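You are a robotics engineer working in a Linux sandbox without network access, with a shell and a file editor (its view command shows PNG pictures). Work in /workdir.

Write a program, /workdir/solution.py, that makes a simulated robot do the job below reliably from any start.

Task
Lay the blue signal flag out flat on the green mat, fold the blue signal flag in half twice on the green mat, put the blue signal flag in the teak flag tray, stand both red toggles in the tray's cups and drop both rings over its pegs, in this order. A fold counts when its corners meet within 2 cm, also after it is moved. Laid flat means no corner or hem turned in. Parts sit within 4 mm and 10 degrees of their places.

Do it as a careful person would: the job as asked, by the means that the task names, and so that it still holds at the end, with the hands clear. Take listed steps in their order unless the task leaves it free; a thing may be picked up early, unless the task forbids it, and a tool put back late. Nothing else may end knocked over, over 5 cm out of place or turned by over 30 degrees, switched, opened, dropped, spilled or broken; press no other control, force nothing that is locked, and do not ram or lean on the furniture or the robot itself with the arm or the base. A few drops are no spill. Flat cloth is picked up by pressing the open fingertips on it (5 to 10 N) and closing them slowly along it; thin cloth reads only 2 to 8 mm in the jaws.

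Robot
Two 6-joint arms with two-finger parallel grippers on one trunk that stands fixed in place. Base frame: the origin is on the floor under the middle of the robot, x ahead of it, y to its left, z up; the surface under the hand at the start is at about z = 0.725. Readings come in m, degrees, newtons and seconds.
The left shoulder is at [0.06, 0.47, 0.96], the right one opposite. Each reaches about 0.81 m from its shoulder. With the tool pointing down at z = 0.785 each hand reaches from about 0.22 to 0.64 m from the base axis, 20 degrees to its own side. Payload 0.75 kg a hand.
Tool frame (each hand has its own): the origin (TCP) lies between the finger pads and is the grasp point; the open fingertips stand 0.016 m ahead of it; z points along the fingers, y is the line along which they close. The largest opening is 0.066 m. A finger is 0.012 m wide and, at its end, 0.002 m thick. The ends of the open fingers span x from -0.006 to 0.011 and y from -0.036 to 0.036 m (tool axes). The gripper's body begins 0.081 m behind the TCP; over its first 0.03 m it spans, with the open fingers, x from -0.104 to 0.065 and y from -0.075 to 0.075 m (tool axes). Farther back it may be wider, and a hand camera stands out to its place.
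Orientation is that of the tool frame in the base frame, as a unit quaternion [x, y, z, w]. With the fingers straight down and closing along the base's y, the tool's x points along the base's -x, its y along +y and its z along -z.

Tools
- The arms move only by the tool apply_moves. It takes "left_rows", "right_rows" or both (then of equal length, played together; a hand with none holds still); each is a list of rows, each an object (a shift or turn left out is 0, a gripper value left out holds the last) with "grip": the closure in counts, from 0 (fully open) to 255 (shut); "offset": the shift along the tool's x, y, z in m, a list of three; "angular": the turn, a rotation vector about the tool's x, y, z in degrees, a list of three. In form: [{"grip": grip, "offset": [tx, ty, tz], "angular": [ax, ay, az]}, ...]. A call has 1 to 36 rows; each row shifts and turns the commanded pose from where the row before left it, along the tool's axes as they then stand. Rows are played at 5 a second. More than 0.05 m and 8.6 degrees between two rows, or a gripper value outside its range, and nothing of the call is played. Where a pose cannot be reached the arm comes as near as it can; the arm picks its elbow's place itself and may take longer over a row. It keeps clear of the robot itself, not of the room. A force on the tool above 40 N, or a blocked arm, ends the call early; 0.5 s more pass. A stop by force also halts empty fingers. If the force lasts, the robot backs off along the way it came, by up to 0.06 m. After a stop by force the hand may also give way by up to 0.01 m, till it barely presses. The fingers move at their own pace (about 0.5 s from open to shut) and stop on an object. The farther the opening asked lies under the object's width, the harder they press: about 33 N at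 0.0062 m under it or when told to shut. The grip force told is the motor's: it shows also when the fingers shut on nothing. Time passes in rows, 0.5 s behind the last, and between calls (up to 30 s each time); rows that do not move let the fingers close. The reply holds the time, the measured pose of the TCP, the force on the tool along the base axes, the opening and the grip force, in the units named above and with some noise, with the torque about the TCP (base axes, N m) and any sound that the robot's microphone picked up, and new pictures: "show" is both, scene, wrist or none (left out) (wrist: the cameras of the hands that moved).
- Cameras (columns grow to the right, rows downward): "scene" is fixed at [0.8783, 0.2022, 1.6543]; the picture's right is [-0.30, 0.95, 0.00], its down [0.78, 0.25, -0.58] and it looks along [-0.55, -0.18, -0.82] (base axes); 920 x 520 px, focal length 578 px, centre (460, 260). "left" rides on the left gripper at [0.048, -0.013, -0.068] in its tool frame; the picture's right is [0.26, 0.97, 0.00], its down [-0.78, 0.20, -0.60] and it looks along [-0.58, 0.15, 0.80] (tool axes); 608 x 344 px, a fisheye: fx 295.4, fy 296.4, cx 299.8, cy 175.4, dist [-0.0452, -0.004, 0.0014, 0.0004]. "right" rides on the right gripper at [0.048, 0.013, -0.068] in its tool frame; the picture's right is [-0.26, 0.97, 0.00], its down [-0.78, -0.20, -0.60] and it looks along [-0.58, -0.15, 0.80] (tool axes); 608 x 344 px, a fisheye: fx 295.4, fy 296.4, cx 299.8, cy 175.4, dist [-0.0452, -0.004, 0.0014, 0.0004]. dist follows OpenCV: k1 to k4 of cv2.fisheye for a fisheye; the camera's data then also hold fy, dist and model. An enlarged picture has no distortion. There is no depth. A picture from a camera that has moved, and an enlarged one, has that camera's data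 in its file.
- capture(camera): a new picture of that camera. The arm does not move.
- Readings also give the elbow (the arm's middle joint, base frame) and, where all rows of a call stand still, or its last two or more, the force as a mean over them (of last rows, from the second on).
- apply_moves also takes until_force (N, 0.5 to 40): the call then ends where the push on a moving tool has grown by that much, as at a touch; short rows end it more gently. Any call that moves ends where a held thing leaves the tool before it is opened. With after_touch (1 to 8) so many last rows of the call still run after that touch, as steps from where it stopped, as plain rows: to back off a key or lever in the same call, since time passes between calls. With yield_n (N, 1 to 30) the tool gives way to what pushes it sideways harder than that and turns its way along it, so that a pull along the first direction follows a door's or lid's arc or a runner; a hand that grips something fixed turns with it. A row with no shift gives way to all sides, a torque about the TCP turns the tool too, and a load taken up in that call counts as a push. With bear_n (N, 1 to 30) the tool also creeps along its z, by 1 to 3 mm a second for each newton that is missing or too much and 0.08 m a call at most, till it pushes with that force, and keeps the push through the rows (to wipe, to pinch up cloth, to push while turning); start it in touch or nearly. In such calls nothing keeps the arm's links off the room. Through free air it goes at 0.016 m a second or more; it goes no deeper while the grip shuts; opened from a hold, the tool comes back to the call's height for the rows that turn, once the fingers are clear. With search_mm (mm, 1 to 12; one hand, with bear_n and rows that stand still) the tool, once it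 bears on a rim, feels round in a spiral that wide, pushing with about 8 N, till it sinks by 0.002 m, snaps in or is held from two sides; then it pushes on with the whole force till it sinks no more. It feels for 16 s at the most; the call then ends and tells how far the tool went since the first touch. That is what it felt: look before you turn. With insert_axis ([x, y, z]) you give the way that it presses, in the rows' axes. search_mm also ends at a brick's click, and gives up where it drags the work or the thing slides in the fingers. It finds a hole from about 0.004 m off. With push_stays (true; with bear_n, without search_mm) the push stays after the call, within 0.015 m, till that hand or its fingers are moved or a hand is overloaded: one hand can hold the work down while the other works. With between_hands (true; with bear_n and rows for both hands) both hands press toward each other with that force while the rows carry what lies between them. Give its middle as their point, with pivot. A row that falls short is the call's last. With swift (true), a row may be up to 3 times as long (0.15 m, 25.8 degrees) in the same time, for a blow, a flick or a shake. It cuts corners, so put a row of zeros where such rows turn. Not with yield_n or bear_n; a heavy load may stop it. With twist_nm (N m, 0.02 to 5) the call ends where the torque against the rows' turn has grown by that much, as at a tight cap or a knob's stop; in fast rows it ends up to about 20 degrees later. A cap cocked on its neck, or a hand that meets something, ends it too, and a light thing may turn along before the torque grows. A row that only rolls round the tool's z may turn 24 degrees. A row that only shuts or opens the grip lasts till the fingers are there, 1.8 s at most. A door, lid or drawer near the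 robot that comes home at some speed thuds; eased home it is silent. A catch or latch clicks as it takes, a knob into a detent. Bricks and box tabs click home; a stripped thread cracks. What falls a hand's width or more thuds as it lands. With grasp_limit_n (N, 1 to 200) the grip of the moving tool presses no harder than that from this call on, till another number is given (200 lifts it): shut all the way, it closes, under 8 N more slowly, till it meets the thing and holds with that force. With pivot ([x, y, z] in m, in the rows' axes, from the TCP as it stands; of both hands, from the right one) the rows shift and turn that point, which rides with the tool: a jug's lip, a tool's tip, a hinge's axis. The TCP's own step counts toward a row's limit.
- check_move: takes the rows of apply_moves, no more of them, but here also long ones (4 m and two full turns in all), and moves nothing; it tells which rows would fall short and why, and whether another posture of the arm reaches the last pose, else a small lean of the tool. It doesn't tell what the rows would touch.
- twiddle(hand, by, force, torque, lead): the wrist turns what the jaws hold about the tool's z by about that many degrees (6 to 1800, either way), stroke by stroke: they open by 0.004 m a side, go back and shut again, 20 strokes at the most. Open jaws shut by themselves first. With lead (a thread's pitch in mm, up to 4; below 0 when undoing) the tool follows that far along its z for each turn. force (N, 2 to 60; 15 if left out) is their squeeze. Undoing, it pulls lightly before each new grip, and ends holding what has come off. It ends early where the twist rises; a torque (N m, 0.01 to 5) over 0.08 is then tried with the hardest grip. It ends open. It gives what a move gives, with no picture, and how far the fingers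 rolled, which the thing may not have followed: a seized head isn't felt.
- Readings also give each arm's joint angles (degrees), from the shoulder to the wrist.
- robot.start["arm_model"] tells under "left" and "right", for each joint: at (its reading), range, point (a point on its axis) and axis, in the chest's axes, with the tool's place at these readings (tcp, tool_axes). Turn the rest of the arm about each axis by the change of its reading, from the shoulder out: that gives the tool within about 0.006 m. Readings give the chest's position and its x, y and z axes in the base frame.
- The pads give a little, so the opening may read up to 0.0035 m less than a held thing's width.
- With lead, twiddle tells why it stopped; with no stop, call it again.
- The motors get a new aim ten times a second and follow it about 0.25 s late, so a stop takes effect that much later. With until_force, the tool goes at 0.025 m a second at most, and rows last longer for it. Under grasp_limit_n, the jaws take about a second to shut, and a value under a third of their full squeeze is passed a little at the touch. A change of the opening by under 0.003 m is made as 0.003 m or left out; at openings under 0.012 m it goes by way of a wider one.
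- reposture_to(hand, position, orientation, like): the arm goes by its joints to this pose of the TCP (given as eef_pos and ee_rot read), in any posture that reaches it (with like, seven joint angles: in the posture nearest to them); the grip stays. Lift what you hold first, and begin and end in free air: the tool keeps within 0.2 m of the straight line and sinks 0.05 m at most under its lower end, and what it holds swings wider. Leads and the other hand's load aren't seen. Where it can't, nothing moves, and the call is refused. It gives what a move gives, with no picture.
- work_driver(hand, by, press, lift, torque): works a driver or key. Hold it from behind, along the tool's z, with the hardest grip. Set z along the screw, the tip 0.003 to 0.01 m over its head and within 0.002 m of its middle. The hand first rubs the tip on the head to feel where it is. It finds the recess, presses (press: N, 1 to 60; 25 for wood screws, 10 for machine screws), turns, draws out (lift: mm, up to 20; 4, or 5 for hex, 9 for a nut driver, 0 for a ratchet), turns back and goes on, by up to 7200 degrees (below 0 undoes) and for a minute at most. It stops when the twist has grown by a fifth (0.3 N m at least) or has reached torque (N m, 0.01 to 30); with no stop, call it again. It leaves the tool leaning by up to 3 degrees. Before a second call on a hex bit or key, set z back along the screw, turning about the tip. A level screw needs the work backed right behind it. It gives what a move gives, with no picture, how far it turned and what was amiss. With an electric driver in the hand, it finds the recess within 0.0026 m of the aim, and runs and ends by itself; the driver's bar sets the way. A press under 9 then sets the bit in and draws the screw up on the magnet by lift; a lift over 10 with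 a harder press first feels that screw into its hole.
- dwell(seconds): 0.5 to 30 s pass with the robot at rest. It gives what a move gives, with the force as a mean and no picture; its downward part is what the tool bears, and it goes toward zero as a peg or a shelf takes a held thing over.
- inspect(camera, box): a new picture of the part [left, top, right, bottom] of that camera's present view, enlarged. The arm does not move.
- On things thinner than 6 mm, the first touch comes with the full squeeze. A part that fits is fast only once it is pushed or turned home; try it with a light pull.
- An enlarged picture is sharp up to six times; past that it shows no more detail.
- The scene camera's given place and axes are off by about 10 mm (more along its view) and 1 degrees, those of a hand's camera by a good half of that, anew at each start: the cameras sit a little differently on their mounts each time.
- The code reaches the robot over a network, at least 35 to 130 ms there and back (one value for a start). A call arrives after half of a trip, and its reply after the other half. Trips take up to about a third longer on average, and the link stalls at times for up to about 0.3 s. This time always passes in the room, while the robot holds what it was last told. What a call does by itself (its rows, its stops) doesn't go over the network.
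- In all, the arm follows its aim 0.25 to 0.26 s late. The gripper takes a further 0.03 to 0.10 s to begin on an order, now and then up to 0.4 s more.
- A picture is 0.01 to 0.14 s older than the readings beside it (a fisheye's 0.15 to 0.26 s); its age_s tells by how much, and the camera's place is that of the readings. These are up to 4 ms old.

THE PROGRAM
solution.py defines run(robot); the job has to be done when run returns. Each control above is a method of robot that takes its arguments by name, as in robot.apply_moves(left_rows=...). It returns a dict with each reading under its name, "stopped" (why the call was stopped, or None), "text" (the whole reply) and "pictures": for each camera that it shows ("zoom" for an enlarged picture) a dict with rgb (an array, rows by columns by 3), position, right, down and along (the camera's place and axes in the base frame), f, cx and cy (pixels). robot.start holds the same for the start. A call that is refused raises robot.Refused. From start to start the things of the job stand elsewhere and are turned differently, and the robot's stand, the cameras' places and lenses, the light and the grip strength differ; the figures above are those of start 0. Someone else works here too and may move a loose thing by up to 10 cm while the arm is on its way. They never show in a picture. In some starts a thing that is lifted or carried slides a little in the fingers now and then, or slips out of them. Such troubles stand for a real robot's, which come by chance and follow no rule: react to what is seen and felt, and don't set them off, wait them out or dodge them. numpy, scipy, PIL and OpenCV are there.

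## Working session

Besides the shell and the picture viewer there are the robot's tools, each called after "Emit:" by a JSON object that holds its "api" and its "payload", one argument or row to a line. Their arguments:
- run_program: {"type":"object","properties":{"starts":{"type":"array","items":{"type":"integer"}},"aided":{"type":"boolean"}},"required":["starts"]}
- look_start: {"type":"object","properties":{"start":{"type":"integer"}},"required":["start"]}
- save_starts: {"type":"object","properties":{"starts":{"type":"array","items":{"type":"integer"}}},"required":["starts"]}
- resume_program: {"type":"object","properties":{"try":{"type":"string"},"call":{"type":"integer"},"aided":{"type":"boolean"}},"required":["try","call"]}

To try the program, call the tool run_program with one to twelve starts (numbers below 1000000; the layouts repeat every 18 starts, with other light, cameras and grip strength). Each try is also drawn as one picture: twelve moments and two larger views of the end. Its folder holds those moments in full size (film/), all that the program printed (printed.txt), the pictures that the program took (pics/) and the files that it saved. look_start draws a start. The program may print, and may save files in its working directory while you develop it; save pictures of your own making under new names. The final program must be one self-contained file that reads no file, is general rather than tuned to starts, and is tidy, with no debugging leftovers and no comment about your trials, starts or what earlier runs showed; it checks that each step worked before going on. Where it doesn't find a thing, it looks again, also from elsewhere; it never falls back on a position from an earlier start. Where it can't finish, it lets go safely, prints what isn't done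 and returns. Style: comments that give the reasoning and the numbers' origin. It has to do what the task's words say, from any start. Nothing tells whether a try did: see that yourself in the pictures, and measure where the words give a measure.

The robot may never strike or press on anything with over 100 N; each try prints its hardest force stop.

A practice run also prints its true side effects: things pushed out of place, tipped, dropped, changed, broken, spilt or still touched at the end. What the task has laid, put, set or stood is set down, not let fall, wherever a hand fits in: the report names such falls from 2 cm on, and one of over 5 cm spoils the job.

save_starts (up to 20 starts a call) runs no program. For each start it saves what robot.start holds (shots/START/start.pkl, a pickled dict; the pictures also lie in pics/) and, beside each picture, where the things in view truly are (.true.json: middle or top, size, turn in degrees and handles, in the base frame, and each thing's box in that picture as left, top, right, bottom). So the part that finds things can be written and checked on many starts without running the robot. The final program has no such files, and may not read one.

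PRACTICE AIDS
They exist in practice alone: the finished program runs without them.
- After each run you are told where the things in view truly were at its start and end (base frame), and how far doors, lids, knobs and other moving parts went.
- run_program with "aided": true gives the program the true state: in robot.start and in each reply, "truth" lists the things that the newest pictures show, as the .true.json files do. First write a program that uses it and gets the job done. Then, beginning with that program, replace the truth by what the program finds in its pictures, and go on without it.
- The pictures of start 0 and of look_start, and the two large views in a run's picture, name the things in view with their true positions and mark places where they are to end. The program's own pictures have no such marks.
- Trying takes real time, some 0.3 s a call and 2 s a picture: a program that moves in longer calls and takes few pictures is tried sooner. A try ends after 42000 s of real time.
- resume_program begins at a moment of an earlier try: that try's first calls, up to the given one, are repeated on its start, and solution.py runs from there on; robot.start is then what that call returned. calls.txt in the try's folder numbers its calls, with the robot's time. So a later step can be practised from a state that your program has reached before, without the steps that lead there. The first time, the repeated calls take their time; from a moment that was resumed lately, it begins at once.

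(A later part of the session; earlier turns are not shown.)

```bash
cd /workdir; for s in 0 18 36 54 72 90 108 126 144 162 180 198; do echo "== $s"; grep -E "mode|REL (1shut|1up|1laid|1free|m1done|FOLD1|2shut|2laid|2free|m2done|FOLD2)" runs/021_start$s/log.txt | sed 's/   REL //; s/, /,/g' | cut -c1-190; done
```

```text
== 0
mode (30,35,0,15,12) (28,35,0,22,12,1.2,20)
1shut    t27 l[554,154,1]w1.5 r[555,-147,0]w0.0 C [286,195,0] [285,-180,12] [551,-179,10] [553,186,0] d03 267 d12 266 MAX 458 open 0.94 top 0.746 
1up      t28 l[537,160,32]w1.5 r[543,-142,32]w0.0 C [282,199,0] [291,-177,9] [555,-166,14] [547,190,22] d03 266 d12 264 MAX 456 open 0.9 top 0.771 
1shut    t46 l[558,158,0]w1.7 r[539,-142,0]w1.7 C [330,210,0] [314,-164,12] [531,-168,8] [571,184,9] d03 243 d12 217 MAX 433 open 0.81 top 0.746 
1up      t47 l[544,156,29]w1.7 r[530,-130,41]w1.7 C [323,213,0] [309,-163,10] [523,-156,47] [541,176,46] d03 226 d12 217 MAX 422 open 0.81 top 0.784 
1laid    t53 l[371,172,14]w1.5 r[370,-129,14]w1.5 C [340,211,0] [332,-165,9] [364,-153,15] [365,193,3] d03 31 d12 35 MAX 376 open 0.42 top 0.754 
1free    t57 l[336,178,49]w11.6 r[334,-131,50]w11.6 C [342,212,0] [325,-166,8] [326,-153,0] [365,194,1] d03 29 d12 15 MAX 378 open 0.42 top 0.745 
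m1done   t71 l[363,182,30]w19.6 C [348,210,0] [328,-164,8] [328,-151,0] [366,191,2] d03 26 d12 15 MAX 375 open 0.4 top 0.745 
m1done   t87 l[368,175,37]w21.1 C [352,209,0] [328,-164,7] [328,-152,0] [368,189,2] d03 26 d12 14 MAX 374 open 0.4 top 0.744 
FOLD1    t87 l[368,175,37]w21.1 r[324,-170,63]w11.6 C [352,209,0] [328,-164,7] [328,-152,0] [368,189,2] d03 26 d12 14 MAX 374 open 0.4 top 0.744 
2shut    t105 r[362,-151,1]w1.7 C [349,182,0] [341,-163,15] [340,-169,0] [365,163,1] d03 25 d12 16 MAX 351 open 0.38 top 0.763 
2laid    t116 r[380,-6,34]w1.7 C [335,35,0] [357,-16,46] [349,26,27] [350,16,1] d03 24 d12 47 MAX 72 open 0.22 top 0.771 
2free    t119 r[375,10,40]w12.3 C [335,61,0] [354,16,34] [353,53,11] [349,42,1] d03 24 d12 44 MAX 60 open 0.21 top 0.759 
m2done   t134 r[359,18,40]w21.1 C [331,48,0] [353,23,30] [346,39,3] [344,32,1] d03 21 d12 32 MAX 45 open 0.2 top 0.755 
FOLD2    t134 r[359,18,40]w21.1 C [331,48,0] [353,23,30] [346,39,3] [344,32,1] d03 21 d12 32 MAX 45 open 0.2 top 0.755 
== 18
mode (30,45,1,22,12) (28,45,0,22,12,1.2,20)
1shut    t33 l[556,144,2]w0.8 r[555,-137,0]w1.7 C [287,196,0] [288,-177,16] [579,-167,0] [569,161,19] d03 285 d12 292 MAX 466 open 0.96 top 0.744 
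1up      t35 l[540,149,31]w0.0 r[542,-136,33]w1.7 C [283,194,0] [285,-181,14] [563,-169,32] [568,159,15] d03 288 d12 279 MAX 460 open 0.91 top 0.767 stopped in row 3 (left hand): the held t
1shut    t50 l[555,113,2]w1.8 r[562,-124,-1]w1.7 C [300,191,0] [306,-182,14] [592,-161,0] [584,156,19] d03 287 d12 287 MAX 457 open 0.9 top 0.745 
1up      t51 l[540,118,31]w1.8 r[551,-124,30]w1.7 C [289,185,0] [308,-188,11] [566,-172,42] [566,167,45] d03 281 d12 260 MAX 454 open 0.86 top 0.77 
1laid    t58 l[329,146,20]w1.8 r[378,-132,22]w1.5 C [272,191,0] [358,-174,4] [379,-182,14] [338,177,1] d03 67 d12 25 MAX 388 open 0.41 top 0.762 
1free    t62 l[295,145,50]w12.0 r[338,-144,46]w12.0 C [274,177,0] [364,-184,1] [363,-189,11] [315,179,1] d03 41 d12 11 MAX 377 open 0.42 top 0.759 
m1done   t81 l[307,166,31]w27.6 C [272,176,0] [366,-185,1] [365,-189,11] [300,179,6] d03 29 d12 11 MAX 377 open 0.4 top 0.755 
m1done   t95 l[296,166,34]w18.8 C [267,175,3] [368,-182,1] [367,-187,11] [291,178,8] d03 25 d12 11 MAX 376 open 0.4 top 0.755 
FOLD1    t95 l[296,166,34]w18.8 r[346,-191,61]w12.0 C [267,175,3] [368,-182,1] [367,-187,11] [291,178,8] d03 25 d12 11 MAX 376 open 0.4 top 0.755 
2shut    t113 r[408,-164,1]w1.7 C [268,143,9] [380,-192,0] [397,-195,15] [296,148,6] d03 29 d12 23 MAX 362 open 0.38 top 0.757 
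== 36
mode (30,55,0,30,12) (28,35,1,22,12,1.2,0)
1shut    t27 l[553,137,2]w0.0 r[558,-121,1]w1.7 C [281,192,0] [290,-182,12] [573,-170,3] [565,167,20] d03 286 d12 283 MAX 465 open 0.95 top 0.747 
1up      t28 l[539,140,31]w0.0 r[541,-128,32]w1.7 C [280,191,0] [278,-182,10] [554,-179,32] [571,168,17] d03 292 d12 277 MAX 462 open 0.94 top 0.771 
1shut    t47 l[560,115,2]w1.7 r[567,-126,1]w1.7 C [301,179,0] [327,-194,11] [596,-153,2] [589,167,20] d03 289 d12 272 MAX 446 open 0.89 top 0.746 
1up      t48 l[546,119,29]w1.4 r[553,-123,29]w1.7 C [301,186,0] [318,-188,10] [581,-154,29] [587,164,14] d03 287 d12 266 MAX 443 open 0.85 top 0.769 
1laid    t54 l[351,129,30]w0.0 r[360,-131,30]w1.7 C [312,184,0] [325,-189,11] [378,-173,35] [429,136,33] d03 131 d12 60 MAX 373 open 0.48 top 0.773 
1free    t58 l[314,131,49]w11.9 r[323,-137,50]w11.6 C [311,184,0] [325,-189,12] [346,-166,19] [430,137,33] d03 132 d12 32 MAX 373 open 0.48 top 0.767 
m1done   t75 r[345,-156,30]w19.7 C [312,183,0] [331,-184,13] [340,-162,23] [432,134,31] d03 133 d12 26 MAX 368 open 0.47 top 0.764 
m1done   t87 r[347,-146,36]w22.3 C [312,183,0] [331,-183,13] [338,-164,8] [432,134,30] d03 133 d12 21 MAX 367 open 0.47 top 0.764 
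FOLD1    t87 l[307,191,59]w11.9 r[347,-146,36]w22.3 C [312,183,0] [331,-183,13] [338,-164,8] [432,134,30] d03 133 d12 21 MAX 367 open 0.47 top 0.764 
2shut    t103 r[370,-162,2]w2.0 C [306,158,0] [342,-163,27] [348,-155,22] [426,110,30] d03 133 d12 11 MAX 324 open 0.43 top 0.763 
2laid    t112 r[378,-16,22]w1.7 C [288,34,0] [351,-20,46] [351,-12,45] [403,0,27] d03 123 d12 8 MAX 123 open 0.25 top 0.776 
2free    t116 r[375,9,47]w11.9 C [286,34,0] [353,18,29] [365,24,20] [404,8,14] d03 122 d12 16 MAX 122 open 0.25 top 0.774 
FOLD2    t117 r[343,37,70]w11.9 C [286,34,0] [353,18,29] [365,24,20] [404,8,14] d03 122 d12 16 MAX 122 open 0.25 top 0.774 
== 54
mode (30,35,1,30,25) (28,45,1,30,25,1.2,20)
1shut    t28 l[557,152,1]w0.0 r[555,-149,0]w2.2 C [285,194,0] [283,-179,14] [556,-177,15] [557,175,17] d03 273 d12 273 MAX 460 open 0.94 top 0.742 
1up      t30 l[542,159,32]w0.0 r[544,-148,33]w1.5 C [281,189,0] [277,-185,11] [543,-167,58] [553,173,18] d03 273 d12 271 MAX 452 open 0.94 top 0.783 stopped in row 3 (left hand): the held t
1shut    t50 l[537,148,0]w1.9 r[536,-155,0]w1.9 C [302,191,0] [300,-183,10] [535,-175,21] [553,172,11] d03 252 d12 235 MAX 436 open 0.85 top 0.75 
1up      t51 l[528,140,42]w1.9 r[526,-151,43]w1.9 C [310,195,0] [302,-181,10] [526,-173,63] [542,166,52] d03 240 d12 230 MAX 431 open 0.79 top 0.79 
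1laid    t56 l[351,164,30]w1.9 r[359,-138,30]w1.9 C [314,207,0] [325,-169,5] [348,-157,46] [360,190,45] d03 67 d12 49 MAX 376 open 0.42 top 0.774 
1free    t60 l[312,168,50]w24.8 r[321,-143,49]w25.5 C [314,208,0] [325,-168,7] [301,-147,7] [375,183,13] d03 67 d12 32 MAX 376 open 0.42 top 0.744 
FOLD1    t61 l[307,212,56]w24.8 r[315,-176,56]w25.5 C [314,208,0] [325,-168,7] [301,-147,7] [375,183,13] d03 67 d12 32 MAX 376 open 0.42 top 0.744 
2shut    t81 r[370,-149,1]w4.4 C [315,179,0] [352,-171,14] [331,-191,22] [375,150,13] d03 68 d12 30 MAX 371 open 0.37 top 0.772 
2laid    t90 r[372,-7,36]w1.9 C [308,36,0] [357,-25,56] [340,23,65] [365,4,13] d03 67 d12 52 MAX 96 open 0.21 top 0.794 
2free    t94 r[371,19,57]w24.8 C [308,36,0] [347,0,42] [361,45,14] [366,4,10] d03 67 d12 55 MAX 68 open 0.21 top 0.767 
FOLD2    t95 r[333,33,58]w24.8 C [308,36,0] [347,0,42] [361,45,14] [366,4,10] d03 67 d12 55 MAX 68 open 0.21 top 0.767 
== 72
mode (30,45,0,15,25) (28,10,0,12,12,1.2,20)
1shut    t27 l[557,143,1]w1.5 r[555,-137,0]w2.3 C [289,196,0] [281,-178,11] [574,-176,0] [575,158,17] d03 289 d12 293 MAX 469 open 0.96 top 0.742 
1up      t29 l[541,147,30]w0.8 r[542,-139,32]w0.0 C [284,194,0] [273,-179,11] [566,-180,0] [571,154,16] d03 290 d12 293 MAX 468 open 0.95 top 0.743 stopped in row 3 (left hand): the held t
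1shut    t46 l[555,103,2]w0.0 r[551,-142,0]w0.0 C [301,188,0] [292,-185,11] [574,-172,15] [582,139,22] d03 286 d12 282 MAX 452 open 0.9 top 0.749 
1up      t47 l[543,110,35]w0.0 r[544,-132,44]w0.0 C [292,188,0] [294,-185,13] [575,-165,12] [575,148,19] d03 286 d12 282 MAX 453 open 0.92 top 0.744 
== 90
mode (30,55,1,22,25) (28,10,1,20,12,0.8,20)
1shut    t24 l[555,132,1]w0.0 r[551,-124,1]w1.6 C [282,193,0] [285,-181,11] [572,-175,0] [574,160,27] d03 295 d12 287 MAX 469 open 0.94 top 0.752 
1up      t25 l[543,137,28]w0.0 r[538,-127,32]w1.6 C [286,196,0] [276,-178,12] [555,-181,32] [560,180,9] d03 275 d12 280 MAX 464 open 0.92 top 0.771 
1shut    t40 l[547,134,1]w0.0 r[568,-120,1]w1.6 C [304,185,0] [320,-190,11] [595,-157,17] [555,172,26] d03 253 d12 277 MAX 449 open 0.88 top 0.752 
1up      t41 l[535,128,42]w0.0 r[549,-130,29]w1.6 C [301,185,0] [301,-189,11] [568,-182,42] [558,176,8] d03 257 d12 269 MAX 456 open 0.86 top 0.775 
== 108
mode (28,15,0,12,12) (28,35,1,22,12,0.8,20)
1shut    t25 l[554,178,0]w1.3 r[556,-162,-1]w1.8 C [286,197,0] [289,-176,10] [554,-177,0] [555,195,6] d03 269 d12 265 MAX 460 open 0.97 top 0.739 
1up      t27 l[539,178,32]w1.1 r[540,-161,32]w1.8 C [280,196,0] [282,-177,10] [539,-175,33] [541,195,38] d03 264 d12 258 MAX 454 open 0.93 top 0.771 
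1laid    t33 l[300,183,13]w1.1 r[305,-160,12]w1.8 C [274,200,0] [285,-177,8] [304,-174,12] [299,203,19] d03 32 d12 20 MAX 380 open 0.48 top 0.75 
1free    t36 l[269,183,50]w12.1 r[276,-160,49]w11.7 C [278,203,0] [273,-176,5] [282,-170,11] [297,202,9] d03 21 d12 12 MAX 379 open 0.48 top 0.741 
m1done   t51 l[297,191,34]w19.8 r[291,-158,30]w22.9 C [280,199,0] [276,-176,2] [283,-171,9] [290,202,5] d03 12 d12 11 MAX 378 open 0.48 top 0.741 
m1done   t60 l[295,186,33]w23.3 C [279,197,0] [278,-175,2] [284,-171,9] [288,201,4] d03 11 d12 10 MAX 376 open 0.46 top 0.741 
FOLD1    t60 l[295,186,33]w23.3 r[292,-157,32]w22.9 C [279,197,0] [278,-175,2] [284,-171,9] [288,201,4] d03 11 d12 10 MAX 376 open 0.46 top 0.741 
2shut    t76 r[317,-161,2]w1.8 C [274,173,0] [292,-177,17] [290,-161,24] [286,177,5] d03 14 d12 18 MAX 354 open 0.44 top 0.752 
2laid    t86 r[300,-12,22]w1.8 C [268,15,0] [270,-16,40] [277,4,33] [280,19,5] d03 14 d12 22 MAX 51 open 0.23 top 0.765 
2free    t89 r[300,14,48]w11.7 C [268,15,0] [280,-4,28] [282,13,2] [279,19,5] d03 13 d12 31 MAX 36 open 0.23 top 0.755 
m2done   t103 r[291,-8,37]w18.5 C [267,14,0] [279,1,26] [281,12,1] [282,15,2] d03 15 d12 27 MAX 31 open 0.23 top 0.754 
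FOLD2    t103 r[291,-8,37]w18.5 C [267,14,0] [279,1,26] [281,12,1] [282,15,2] d03 15 d12 27 MAX 31 open 0.23 top 0.754 
== 126
mode (28,15,1,20,12) (28,45,0,22,25,0.8,0)
1shut    t24 l[548,175,1]w1.6 r[549,-162,-1]w1.6 C [294,197,0] [287,-177,11] [546,-179,4] [549,180,16] d03 256 d12 259 MAX 453 open 0.92 top 0.741 
1up      t26 l[536,176,32]w1.6 r[533,-161,32]w1.6 C [285,197,0] [278,-173,10] [532,-178,36] [537,182,47] d03 257 d12 255 MAX 450 open 0.88 top 0.772 
1laid    t33 l[307,184,20]w1.6 r[305,-156,20]w1.6 C [282,201,0] [280,-176,11] [302,-172,23] [306,191,34] d03 43 d12 25 MAX 377 open 0.48 top 0.759 
1free    t36 l[276,187,52]w11.6 r[275,-159,52]w11.6 C [282,201,0] [280,-178,5] [292,-170,3] [289,191,6] d03 14 d12 15 MAX 379 open 0.47 top 0.741 
m1done   t48 r[295,-159,32]w20.8 C [282,198,0] [281,-178,1] [286,-172,2] [290,189,6] d03 13 d12 8 MAX 376 open 0.46 top 0.741 
m1done   t62 l[298,181,31]w24.8 C [286,198,0] [280,-176,2] [285,-170,2] [289,191,7] d03 10 d12 8 MAX 374 open 0.45 top 0.741 
FOLD1    t62 l[298,181,31]w24.8 r[296,-157,36]w20.8 C [286,198,0] [280,-176,2] [285,-170,2] [289,191,7] d03 10 d12 8 MAX 374 open 0.45 top 0.741 
2shut    t82 r[330,-162,1]w4.0 C [284,177,0] [297,-182,23] [301,-176,26] [287,170,7] d03 10 d12 8 MAX 360 open 0.42 top 0.759 
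2laid    t91 r[319,-10,21]w1.6 C [280,23,0] [301,-37,40] [294,15,34] [281,15,7] d03 11 d12 53 MAX 75 open 0.23 top 0.766 
2free    t95 r[318,18,55]w24.8 C [280,23,0] [288,-10,40] [291,23,0] [280,15,5] d03 9 d12 52 MAX 52 open 0.23 top 0.765 
m2done   t112 r[297,-11,34]w20.8 C [279,10,0] [278,-4,39] [287,12,0] [276,4,2] d03 7 d12 43 MAX 43 open 0.22 top 0.764 
FOLD2    t112 r[297,-11,34]w20.8 C [279,10,0] [278,-4,39] [287,12,0] [276,4,2] d03 7 d12 43 MAX 43 open 0.22 top 0.764 
== 144
mode (36,45,0,30,12) (22,10,0,12,12,1.2,20)
1shut    t26 l[551,148,0]w1.8 r[550,-137,-1]w1.8 C [301,198,0] [297,-176,11] [569,-171,11] [573,166,18] d03 274 d12 272 MAX 456 open 0.88 top 0.75 
1up      t28 l[539,145,31]w1.4 r[539,-138,32]w1.8 C [302,198,0] [296,-176,11] [546,-179,41] [543,173,59] d03 249 d12 252 MAX 451 open 0.85 top 0.784 
1laid    t33 l[336,154,29]w1.4 r[339,-128,29]w1.8 C [294,197,0] [302,-174,11] [332,-168,36] [321,183,49] d03 58 d12 40 MAX 371 open 0.47 top 0.774 
1free    t36 l[298,154,50]w11.5 r[300,-131,51]w11.5 C [295,198,0] [301,-176,5] [303,-163,14] [308,187,2] d03 17 d12 16 MAX 374 open 0.47 top 0.743 
m1done   t52 l[309,183,32]w20.9 C [297,201,0] [304,-175,6] [305,-160,14] [300,189,5] d03 13 d12 17 MAX 376 open 0.47 top 0.742 
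FOLD1    t52 l[309,183,32]w20.9 r[295,-181,57]w11.5 C [297,201,0] [304,-175,6] [305,-160,14] [300,189,5] d03 13 d12 17 MAX 376 open 0.47 top 0.742 
2shut    t70 r[313,-159,1]w1.4 C [279,169,0] [310,-159,16] [309,-158,33] [289,161,5] d03 14 d12 17 MAX 330 open 0.45 top 0.758 
2laid    t81 r[282,9,12]w1.4 C [296,60,0] [283,15,25] [381,-129,0] [300,46,5] d03 15 d12 176 MAX 207 open 0.28 top 0.783 
2free    t84 r[283,31,53]w12.6 C [296,60,0] [277,15,12] [381,-130,0] [301,46,5] d03 16 d12 179 MAX 208 open 0.29 top 0.779 
FOLD2    t85 r[296,66,65]w12.6 C [296,60,0] [277,15,12] [381,-130,0] [301,46,5] d03 16 d12 179 MAX 208 open 0.29 top 0.779 
== 162
mode (36,45,1,22,12) (34,40,0,30,12,1.2,20)
1shut    t29 l[551,149,0]w2.0 r[553,-131,0]w2.0 C [285,187,0] [303,-187,11] [578,-163,0] [566,165,21] d03 283 d12 276 MAX 456 open 0.92 top 0.746 
1up      t30 l[539,146,31]w2.0 r[536,-136,31]w2.0 C [292,193,0] [294,-179,11] [559,-171,32] [555,164,52] d03 270 d12 266 MAX 453 open 0.85 top 0.777 
1laid    t36 l[326,149,22]w2.0 r[331,-133,21]w2.0 C [283,190,0] [295,-182,9] [350,-167,32] [330,168,41] d03 66 d12 61 MAX 372 open 0.49 top 0.769 
1free    t40 l[287,149,51]w11.9 r[295,-135,52]w11.9 C [284,191,0] [296,-184,7] [297,-161,18] [309,165,20] d03 41 d12 26 MAX 375 open 0.5 top 0.747 
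m1done   t57 l[306,152,34]w20.5 C [283,186,9] [299,-185,7] [299,-162,19] [298,164,16] d03 28 d12 26 MAX 371 open 0.47 top 0.744 
m1done   t68 l[301,151,33]w19.6 C [277,183,5] [300,-184,7] [299,-162,19] [291,165,14] d03 25 d12 25 MAX 368 open 0.47 top 0.744 
FOLD1    t68 l[301,151,33]w19.6 r[287,-190,59]w11.9 C [277,183,5] [300,-184,7] [299,-162,19] [291,165,14] d03 25 d12 25 MAX 368 open 0.47 top 0.744 
2shut    t87 r[336,-153,1]w3.3 C [270,155,5] [313,-175,1] [295,-152,21] [284,138,14] d03 24 d12 35 MAX 333 open 0.43 top 0.754 
== 180
mode (28,62,0,25,12) (28,22,0,18,12,1.2,20)
1shut    t25 l[558,123,1]w0.0 r[554,-121,1]w1.6 C [290,195,0] [284,-180,9] [576,-176,1] [577,148,30] d03 292 d12 292 MAX 468 open 0.94 top 0.755 
1up      t26 l[542,129,27]w0.0 r[540,-124,33]w1.6 C [287,195,0] [276,-180,10] [562,-179,36] [573,146,28] d03 292 d12 287 MAX 466 open 0.93 top 0.772 
1shut    t47 l[565,92,29]w0.0 r[568,-119,0]w1.6 C [286,173,0] [320,-202,10] [597,-158,16] [576,159,28] d03 292 d12 281 MAX 454 open 0.92 top 0.753 
1up      t48 l[558,88,44]w0.0 r[562,-112,50]w1.6 C [287,172,0] [326,-203,10] [590,-154,63] [577,156,28] d03 292 d12 274 MAX 450 open 0.9 top 0.793 
== 198
mode (28,25,1,15,12) (28,10,0,12,12,1.2,0)
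1shut    t27 l[555,166,0]w0.0 r[555,-155,-1]w1.6 C [284,199,0] [284,-175,13] [555,-174,15] [567,186,7] d03 283 d12 271 MAX 461 open 0.97 top 0.74 
1up      t29 l[544,166,33]w0.0 r[543,-156,30]w1.6 C [284,198,0] [276,-177,11] [542,-172,47] [562,185,6] d03 278 d12 268 MAX 461 open 0.95 top 0.772 stopped in row 3 (left hand): the held t
1shut    t47 l[547,168,0]w1.6 r[550,-160,-1]w1.6 C [306,194,0] [306,-180,11] [549,-173,17] [547,183,13] d03 242 d12 243 MAX 440 open 0.85 top 0.742 
1up      t48 l[538,160,43]w1.6 r[539,-151,41]w1.6 C [305,194,0] [304,-181,10] [538,-162,60] [539,175,55] d03 241 d12 240 MAX 430 open 0.83 top 0.785 
1laid    t54 l[326,168,15]w1.3 r[332,-152,15]w1.6 C [302,196,0] [309,-179,10] [324,-162,30] [321,181,28] d03 37 d12 30 MAX 375 open 0.47 top 0.755 
1free    t58 l[290,170,50]w12.3 r[299,-156,52]w11.7 C [302,197,0] [309,-181,4] [321,-175,2] [317,189,4] d03 17 d12 14 MAX 378 open 0.47 top 0.739 
m1done   t73 l[320,180,30]w19.5 r[323,-166,30]w19.2 C [306,194,0] [311,-178,2] [313,-176,3] [311,188,8] d03 11 d12 3 MAX 372 open 0.45 top 0.735 
FOLD1    t73 l[320,180,30]w19.5 r[323,-166,30]w19.2 C [306,194,0] [311,-178,2] [313,-176,3] [311,188,8] d03 11 d12 3 MAX 372 open 0.45 top 0.735 
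2shut    t93 r[322,-171,1]w1.6 C [297,172,0] [319,-174,1] [318,-170,7] [303,168,10] d03 12 d12 7 MAX 347 open 0.45 top 0.743 
```

```bash
cd /workdir; ls runs/021_start108/ runs/021_start126/; cat dev/mont.py; cd runs; python3 ../dev/mont.py 3 600 021_start108/s*_2shutr.jpg 021_start108/s*_2at70r.jpg 021_start108/s*_2laidr.jpg 021_start108/s*_2seer.jpg 021_start108/s*_2see.jpg 021_start108/s*_1see.jpg 021_start126/s*_2shutr.jpg 021_start126/s*_2at70r.jpg 021_start126/s*_2laidr.jpg 021_start126/s*_2seer.jpg 021_start126/s*_2see.jpg 021_start126/s*_1see.jpg
```

```text
runs/021_start108/:
calls.txt
film
film.png
log.txt
pics
printed.txt
s01_1shutr.jpg
s02_1at66r.jpg
s03_1laidr.jpg
s04_1seel.jpg
s05_1seer.jpg
s06_1see.jpg
s07_m1l.jpg
s08_m1r.jpg
s09_m1l.jpg
s10_2abover.jpg
s11_2shutr.jpg
s12_2at70r.jpg
s13_2laidr.jpg
s14_2seer.jpg
s15_2see.jpg
s16_m2r.jpg
solution.py
views.pkl

runs/021_start126/:
calls.txt
film
film.png
log.txt
pics
printed.txt
s01_1shutr.jpg
s02_1at66r.jpg
s03_1laidr.jpg
s04_1seel.jpg
s05_1seer.jpg
s06_1see.jpg
s07_m1r.jpg
s08_m1l.jpg
s09_2abover.jpg
s10_2shutr.jpg
s11_2at70r.jpg
s12_2laidr.jpg
s13_2seer.jpg
s14_2see.jpg
s15_m2r.jpg
solution.py
views.pkl
import sys, cv2, numpy as np
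def mont(ims, cols=2, w=None, out='/workdir/dev/m.png', labels=None):
    ims=[cv2.imread(i) if isinstance(i,str) else i for i in ims]
    w=w or max(i.shape[1] for i in ims)
    ims=[cv2.resize(i,(w,int(i.shape[0]*w/i.shape[1])),interpolation=cv2.INTER_AREA if w<i.shape[1] else cv2.INTER_CUBIC) for i in ims]
    if labels:
        for i,l in zip(ims,labels): cv2.putText(i,str(l),(4,16),0,0.5,(0,0,0),3); cv2.putText(i,str(l),(4,16),0,0.5,(0,255,255),1)
    rows=[]
    for k in range(0,len(ims),cols):
        r=ims[k:k+cols]; h=max(i.shape[0] for i in r)
        r=[np.pad(i,((0,h-i.shape[0]),(0,0),(0,0))) for i in r]
        r+= [np.zeros_like(r[0])]*(cols-len(r))
        rows.append(np.hstack(r))
    cv2.imwrite(out,np.vstack(rows))
if __name__=='__main__':
    import os
    mont(sys.argv[3:],int(sys.argv[1]),int(sys.argv[2]),labels=[os.path.basename(a)[:-4] for a in sys.argv[3:]])
```

View /workdir/dev/m.png

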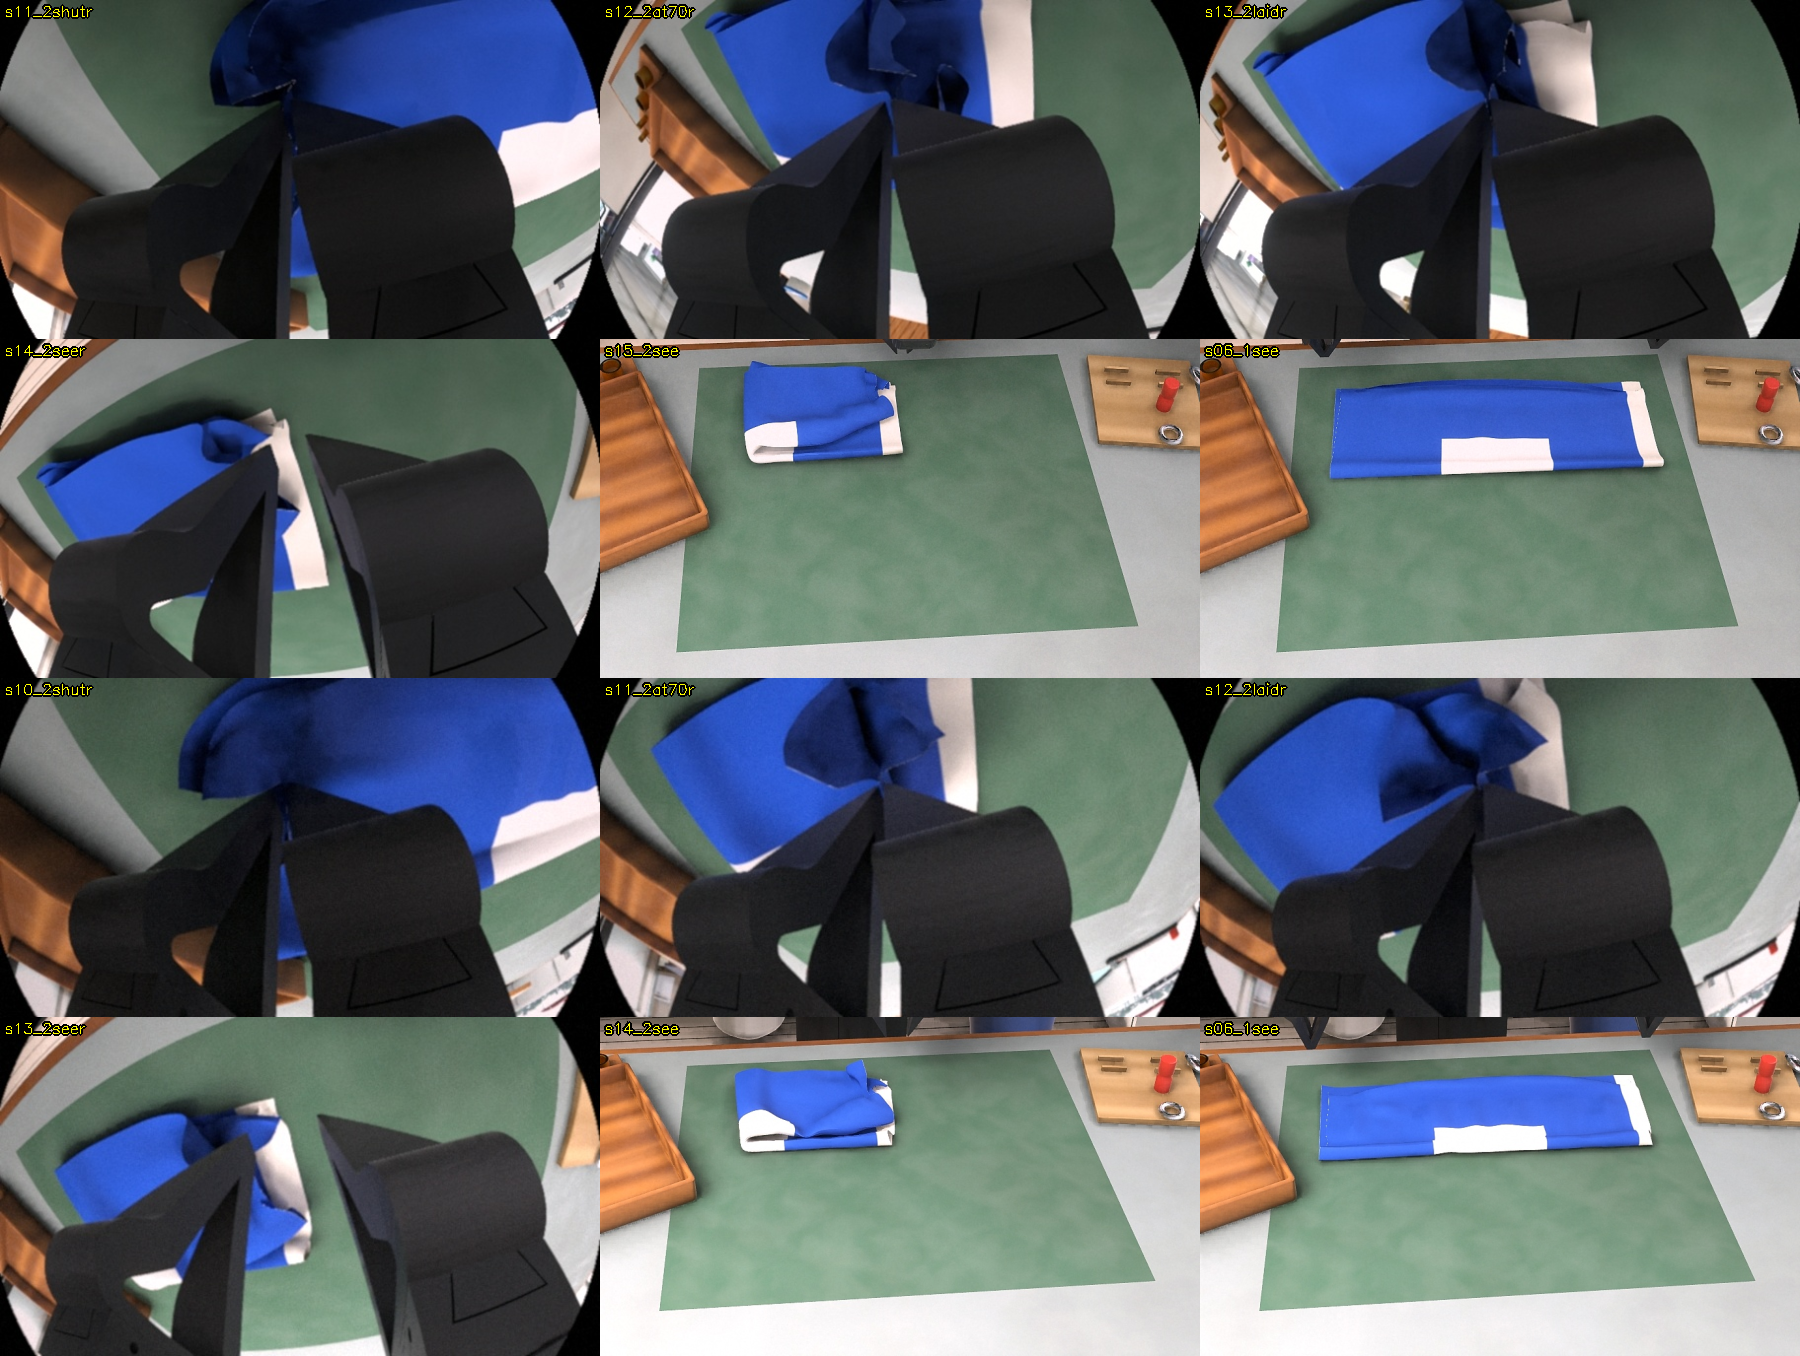

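```bash
cd /workdir; for s in 0 18 36 54 72 90 108 126 144 162 180 198; do echo "== $s"; grep -E "mode|REL (FOLD1|2shut|2laid|2open|2free|pat|2pat|FOLD2)" runs/020_start$s/log.txt | sed 's/   REL //; s/, /,/g' | cut -c1-170; done
```

```text
== 0
mode (25,8,0.5,10,6,'A',0) (28,8,1.2,10,8,'A')
2shut    t86 l[359,206,1]w2.5 C [333,207,10] [334,-140,2] [356,-133,6] [355,206,2] d03 23 d12 23 MAX 347 open 0.4 top 0.746 
2shut    t109 l[362,182,1]w2.3 C [336,200,13] [317,-107,2] [335,-99,6] [360,182,3] d03 32 d12 20 MAX 308 open 0.37 top 0.757 
2laid    t131 l[316,-46,134]w65.9 C [323,206,13] [318,-105,2] [335,-97,6] [363,191,2] d03 44 d12 19 MAX 311 open 0.37 top 0.758 
2open    t135 l[318,-32,118]w22.0 C [323,206,13] [318,-105,2] [335,-97,6] [363,191,2] d03 44 d12 19 MAX 311 open 0.37 top 0.758 
2free    t140 l[321,-86,127]w22.0 C [323,206,13] [318,-105,2] [335,-97,6] [363,191,2] d03 44 d12 19 MAX 311 open 0.37 top 0.758 
2pat     t153 l[332,209,42]w6.1 C [325,207,10] [318,-105,2] [335,-97,6] [363,191,2] d03 42 d12 19 MAX 312 open 0.38 top 0.758 
FOLD2    t156 l[319,-96,118]w6.1 C [325,207,10] [318,-105,2] [335,-97,6] [363,191,2] d03 42 d12 19 MAX 312 open 0.38 top 0.758 
== 18
mode (25,15,0.2,0,12,'B',0) (28,8,1.2,0,14,'B')
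2shut    t61 l[291,190,0]w1.8 C [269,190,3] [283,-145,5] [295,-138,3] [284,192,15] d03 19 d12 14 MAX 337 open 0.49 top 0.751 
2laid    t74 l[284,36,10]w1.8 C [262,37,12] [264,-3,7] [280,4,5] [276,32,23] d03 18 d12 18 MAX 40 open 0.23 top 0.761 
2open    t76 l[281,44,10]w11.8 C [260,39,11] [264,-3,7] [280,4,5] [276,44,16] d03 17 d12 18 MAX 49 open 0.23 top 0.764 
2free    t78 l[284,6,58]w11.8 C [258,31,11] [264,-3,6] [280,4,4] [276,8,21] d03 31 d12 18 MAX 36 open 0.23 top 0.762 
2pat     t89 l[285,13,43]w5.5 C [258,33,11] [264,-3,6] [280,4,4] [279,8,15] d03 33 d12 18 MAX 37 open 0.23 top 0.762 
FOLD2    t90 l[267,-10,60]w5.5 C [258,33,11] [264,-3,6] [280,4,4] [279,8,15] d03 33 d12 18 MAX 37 open 0.23 top 0.762 
== 36
mode (32,8,0.5,0,6,'C','on') (28,16,1.8,10,8,'C')
2shut    t87 l[333,204,2]w1.7 C [310,221,24] [291,-141,4] [318,-136,8] [319,206,9] d03 23 d12 28 MAX 363 open 0.48 top 0.749 
2laid    t99 l[322,32,7]w1.7 C [306,33,2] [287,-2,5] [315,3,6] [309,27,12] d03 12 d12 28 MAX 40 open 0.24 top 0.79 
2open    t101 l[322,50,10]w33.6 C [305,55,6] [287,-1,5] [315,4,6] [309,32,9] d03 24 d12 28 MAX 59 open 0.24 top 0.788 
2free    t102 l[314,30,58]w33.6 C [304,54,7] [286,0,5] [314,5,7] [313,29,14] d03 27 d12 29 MAX 57 open 0.24 top 0.782 
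2pat     t114 l[322,33,45]w5.2 C [307,51,5] [287,0,5] [315,4,7] [316,31,11] d03 23 d12 28 MAX 55 open 0.24 top 0.779 
FOLD2    t115 l[296,-8,60]w5.2 C [307,51,5] [287,0,5] [315,4,7] [316,31,11] d03 23 d12 28 MAX 55 open 0.24 top 0.779 
== 54
mode (32,15,0.8,10,12,'A',0) (35,8,1.2,10,14,'A')
2shut    t66 l[310,176,1]w2.2 C [296,191,1] [288,-157,4] [320,-152,9] [302,177,13] d03 19 d12 33 MAX 348 open 0.48 top 0.757 
2laid    t79 l[303,42,8]w1.9 C [278,51,10] [271,-5,5] [308,-1,11] [296,38,19] d03 24 d12 38 MAX 60 open 0.22 top 0.764 
2open    t80 l[303,52,10]w21.5 C [278,69,22] [269,0,5] [305,3,12] [294,53,24] d03 23 d12 37 MAX 72 open 0.23 top 0.768 
2free    t83 l[304,2,59]w21.5 C [279,41,15] [269,0,5] [305,2,11] [299,29,14] d03 23 d12 37 MAX 47 open 0.23 top 0.768 
2pat     t93 l[286,45,44]w5.9 C [282,43,11] [269,0,5] [305,2,11] [299,27,13] d03 23 d12 37 MAX 47 open 0.23 top 0.768 
FOLD2    t94 l[283,-10,63]w5.9 C [282,43,11] [269,0,5] [305,2,11] [299,27,13] d03 23 d12 37 MAX 47 open 0.23 top 0.768 
== 72
mode (18,8,0.5,10,12,'C',0) (22,8,1.2,10,14,'B')
2shut    t92 l[567,188,1]w0.0 C [303,199,0] [331,-176,10] [568,-158,3] [558,201,1] d03 255 d12 238 MAX 445 open 0.88 top 0.74 
2shut    t113 l[564,193,1]w0.0 C [295,209,0] [353,-163,10] [587,-125,3] [547,215,3] d03 252 d12 237 MAX 444 open 0.87 top 0.74 
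2laid    t137 l[407,-15,154]w65.0 C [291,206,0] [353,-164,10] [588,-124,3] [542,221,5] d03 251 d12 238 MAX 444 open 0.87 top 0.74 
2open    t143 l[411,-16,162]w11.8 C [291,206,0] [353,-164,10] [588,-124,3] [542,221,5] d03 251 d12 238 MAX 444 open 0.87 top 0.74 
2free    t149 l[413,-58,176]w11.8 C [291,206,0] [353,-164,10] [588,-124,3] [542,221,5] d03 251 d12 238 MAX 444 open 0.87 top 0.74 
2pat     t164 l[331,-118,214]w6.1 C [291,206,0] [353,-164,10] [588,-124,3] [542,221,5] d03 251 d12 238 MAX 444 open 0.87 top 0.74 
FOLD2    t166 l[404,-68,174]w6.1 C [291,206,0] [353,-164,10] [588,-124,3] [542,221,5] d03 251 d12 238 MAX 444 open 0.87 top 0.74 
== 90
mode (18,15,0.5,0,6,'B','stop') (35,16,0.7,0,8,'A')
2shut    t105 l[376,196,0]w5.8 C [302,231,3] [308,-145,2] [364,-139,8] [372,210,9] d03 73 d12 57 MAX 376 open 0.45 top 0.745 
2shut    t124 l[393,211,0]w6.4 C [309,256,0] [312,-120,2] [367,-115,9] [381,233,9] d03 76 d12 56 MAX 376 open 0.44 top 0.744 
2laid    t138 l[365,35,35]w1.6 C [276,41,7] [295,6,3] [347,-4,12] [348,28,47] d03 83 d12 54 MAX 84 open 0.22 top 0.781 
2open    t140 l[375,31,54]w22.1 C [280,37,9] [295,6,3] [348,-4,12] [354,7,43] d03 87 d12 55 MAX 87 open 0.22 top 0.782 
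2free    t143 l[361,11,31]w22.1 C [270,32,9] [291,1,3] [344,-11,9] [347,-16,20] d03 91 d12 55 MAX 91 open 0.22 top 0.766 
2pat     t153 l[351,-11,26]w6.1 C [268,41,8] [288,9,3] [342,-7,3] [341,-15,0] d03 92 d12 56 MAX 92 open 0.22 top 0.759 
FOLD2    t154 l[310,-11,58]w6.1 C [268,41,8] [288,9,3] [342,-7,3] [341,-15,0] d03 92 d12 56 MAX 92 open 0.22 top 0.759 
== 108
mode (25,25,0.8,10,20,'B',0) (28,16,1.2,0,20,'C')
2shut    t94 l[373,201,0]w2.4 C [353,204,15] [314,-139,7] [330,-127,1] [356,203,11] d03 5 d12 21 MAX 345 open 0.44 top 0.746 
2laid    t109 l[359,4,105]w2.0 C [331,-7,104] [321,-18,5] [340,-9,1] [343,-1,116] d03 18 d12 21 MAX 115 open 0.19 top 0.856 
2open    t112 l[354,37,32]w34.1 C [325,66,12] [321,-18,4] [339,-9,1] [335,44,4] d03 25 d12 20 MAX 84 open 0.2 top 0.754 
2free    t115 l[349,18,115]w34.1 C [325,66,12] [321,-18,4] [339,-9,1] [335,44,4] d03 25 d12 20 MAX 84 open 0.2 top 0.754 
2pat     t127 l[320,83,35]w6.4 C [323,68,10] [318,-17,4] [337,-8,1] [333,46,4] d03 25 d12 21 MAX 85 open 0.2 top 0.754 
FOLD2    t128 l[316,-19,56]w6.4 C [323,68,10] [318,-17,4] [337,-8,1] [333,46,4] d03 25 d12 21 MAX 85 open 0.2 top 0.754 
== 126
mode (25,8,0.8,0,20,'C',0) (22,16,1.8,0,8,'A')
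2shut    t96 l[389,191,0]w2.0 C [336,214,28] [322,-157,7] [343,-149,5] [367,211,16] d03 33 d12 23 MAX 372 open 0.45 top 0.753 
2laid    t111 l[350,2,74]w1.6 C [339,-30,39] [323,-11,4] [347,-5,4] [333,-24,66] d03 28 d12 25 MAX 66 open 0.21 top 0.827 
2open    t115 l[346,21,49]w22.4 C [315,-35,0] [323,-11,0] [348,-5,3] [322,-35,11] d03 13 d12 26 MAX 45 open 0.24 top 0.751 
2free    t118 l[338,-1,47]w22.4 C [316,-35,0] [323,-11,0] [348,-5,3] [321,-35,7] d03 9 d12 26 MAX 44 open 0.24 top 0.75 
FOLD2    t119 l[331,-20,56]w22.4 C [316,-35,0] [323,-11,0] [348,-5,3] [321,-35,7] d03 9 d12 26 MAX 44 open 0.24 top 0.75 
== 144
mode (32,25,0.2,10,6,'B','on') (35,8,1.8,0,20,'B')
2shut    t91 l[322,194,0]w2.9 C [303,196,1] [293,-136,6] [303,-135,7] [322,194,13] d03 23 d12 10 MAX 332 open 0.43 top 0.746 
2laid    t104 l[305,45,14]w2.2 C [287,43,20] [296,-6,7] [306,-3,7] [306,39,26] d03 20 d12 10 MAX 51 open 0.22 top 0.773 
2open    t105 l[307,47,16]w11.5 C [287,45,24] [296,-6,8] [306,-3,8] [308,37,27] d03 23 d12 10 MAX 54 open 0.22 top 0.772 
2free    t108 l[305,5,64]w11.5 C [286,33,8] [295,-6,8] [306,-3,7] [303,27,5] d03 18 d12 11 MAX 41 open 0.22 top 0.773 
FOLD2    t108 l[295,-17,55]w11.5 C [286,33,8] [295,-6,8] [306,-3,7] [303,27,5] d03 18 d12 11 MAX 41 open 0.22 top 0.773 
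== 162
mode (25,15,0.5,5,6,'A',0) (28,8,0.7,10,8,'B')
2shut    t73 l[304,189,1]w1.8 C [282,190,0] [285,-157,7] [302,-153,4] [303,189,11] d03 24 d12 18 MAX 347 open 0.47 top 0.745 
2laid    t87 l[295,35,6]w1.8 C [273,37,5] [276,-5,8] [291,1,5] [294,31,16] d03 24 d12 16 MAX 42 open 0.23 top 0.763 
2open    t88 l[295,40,5]w11.9 C [276,46,5] [276,-2,3] [291,5,2] [298,37,13] d03 25 d12 17 MAX 48 open 0.23 top 0.764 
2free    t91 l[295,4,51]w11.9 C [278,22,10] [277,-13,7] [292,-7,4] [302,18,11] d03 24 d12 16 MAX 40 open 0.23 top 0.764 
2pat     t102 l[310,19,45]w5.5 C [279,20,12] [277,-13,6] [292,-7,4] [324,8,3] d03 47 d12 16 MAX 52 open 0.23 top 0.764 
FOLD2    t104 l[281,-23,65]w5.5 C [279,20,12] [277,-13,6] [292,-7,4] [324,8,3] d03 47 d12 16 MAX 52 open 0.23 top 0.764 
== 180
mode (38,10,0.5,10,12,'A',0) (28,25,1.2,10,14,'A')
2shut    t66 l[354,187,1]w3.2 C [290,210,0] [303,-166,7] [333,-156,9] [342,203,12] d03 54 d12 32 MAX 376 open 0.48 top 0.742 
2laid    t78 l[334,27,15]w1.6 C [285,201,22] [287,-9,6] [314,-1,12] [322,10,17] d03 195 d12 29 MAX 211 open 0.26 top 0.782 
2open    t79 l[334,41,10]w22.4 C [287,199,24] [287,-7,7] [315,1,12] [324,17,15] d03 186 d12 30 MAX 207 open 0.26 top 0.777 
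2free    t82 l[331,-1,60]w22.4 C [287,199,23] [287,-8,5] [315,1,11] [324,11,11] d03 192 d12 30 MAX 208 open 0.26 top 0.777 
2pat     t94 l[292,202,42]w6.2 C [287,199,17] [287,-8,5] [315,1,11] [324,11,11] d03 192 d12 30 MAX 207 open 0.26 top 0.778 
FOLD2    t96 l[294,-9,54]w6.2 C [287,199,17] [287,-8,5] [315,1,11] [324,11,11] d03 192 d12 30 MAX 207 open 0.26 top 0.778 
== 198
mode (22,10,1.1,10,12,'B','stop') (35,16,1.5,20,14,'C')
2shut    t124 l[367,183,3]w7.0 C [317,218,7] [320,-146,5] [341,-141,7] [343,180,31] d03 52 d12 22 MAX 364 open 0.43 top 0.756 
2laid    t136 l[349,29,13]w2.0 C [287,50,18] [308,-13,4] [329,-11,6] [310,17,37] d03 44 d12 21 MAX 75 open 0.23 top 0.766 
2open    t138 l[349,47,13]w33.5 C [287,53,32] [308,-7,5] [329,-5,7] [304,16,33] d03 41 d12 21 MAX 76 open 0.23 top 0.78 
2free    t139 l[331,25,66]w33.5 C [288,35,42] [308,-7,4] [329,-6,6] [303,4,25] d03 38 d12 21 MAX 68 open 0.23 top 0.779 
2pat     t152 l[291,40,42]w5.2 C [282,33,18] [308,-7,4] [329,-6,6] [303,0,19] d03 39 d12 21 MAX 62 open 0.23 top 0.778 
FOLD2    t153 l[308,-12,53]w5.2 C [282,33,18] [308,-7,4] [329,-6,6] [303,0,19] d03 39 d12 21 MAX 62 open 0.23 top 0.779 
```

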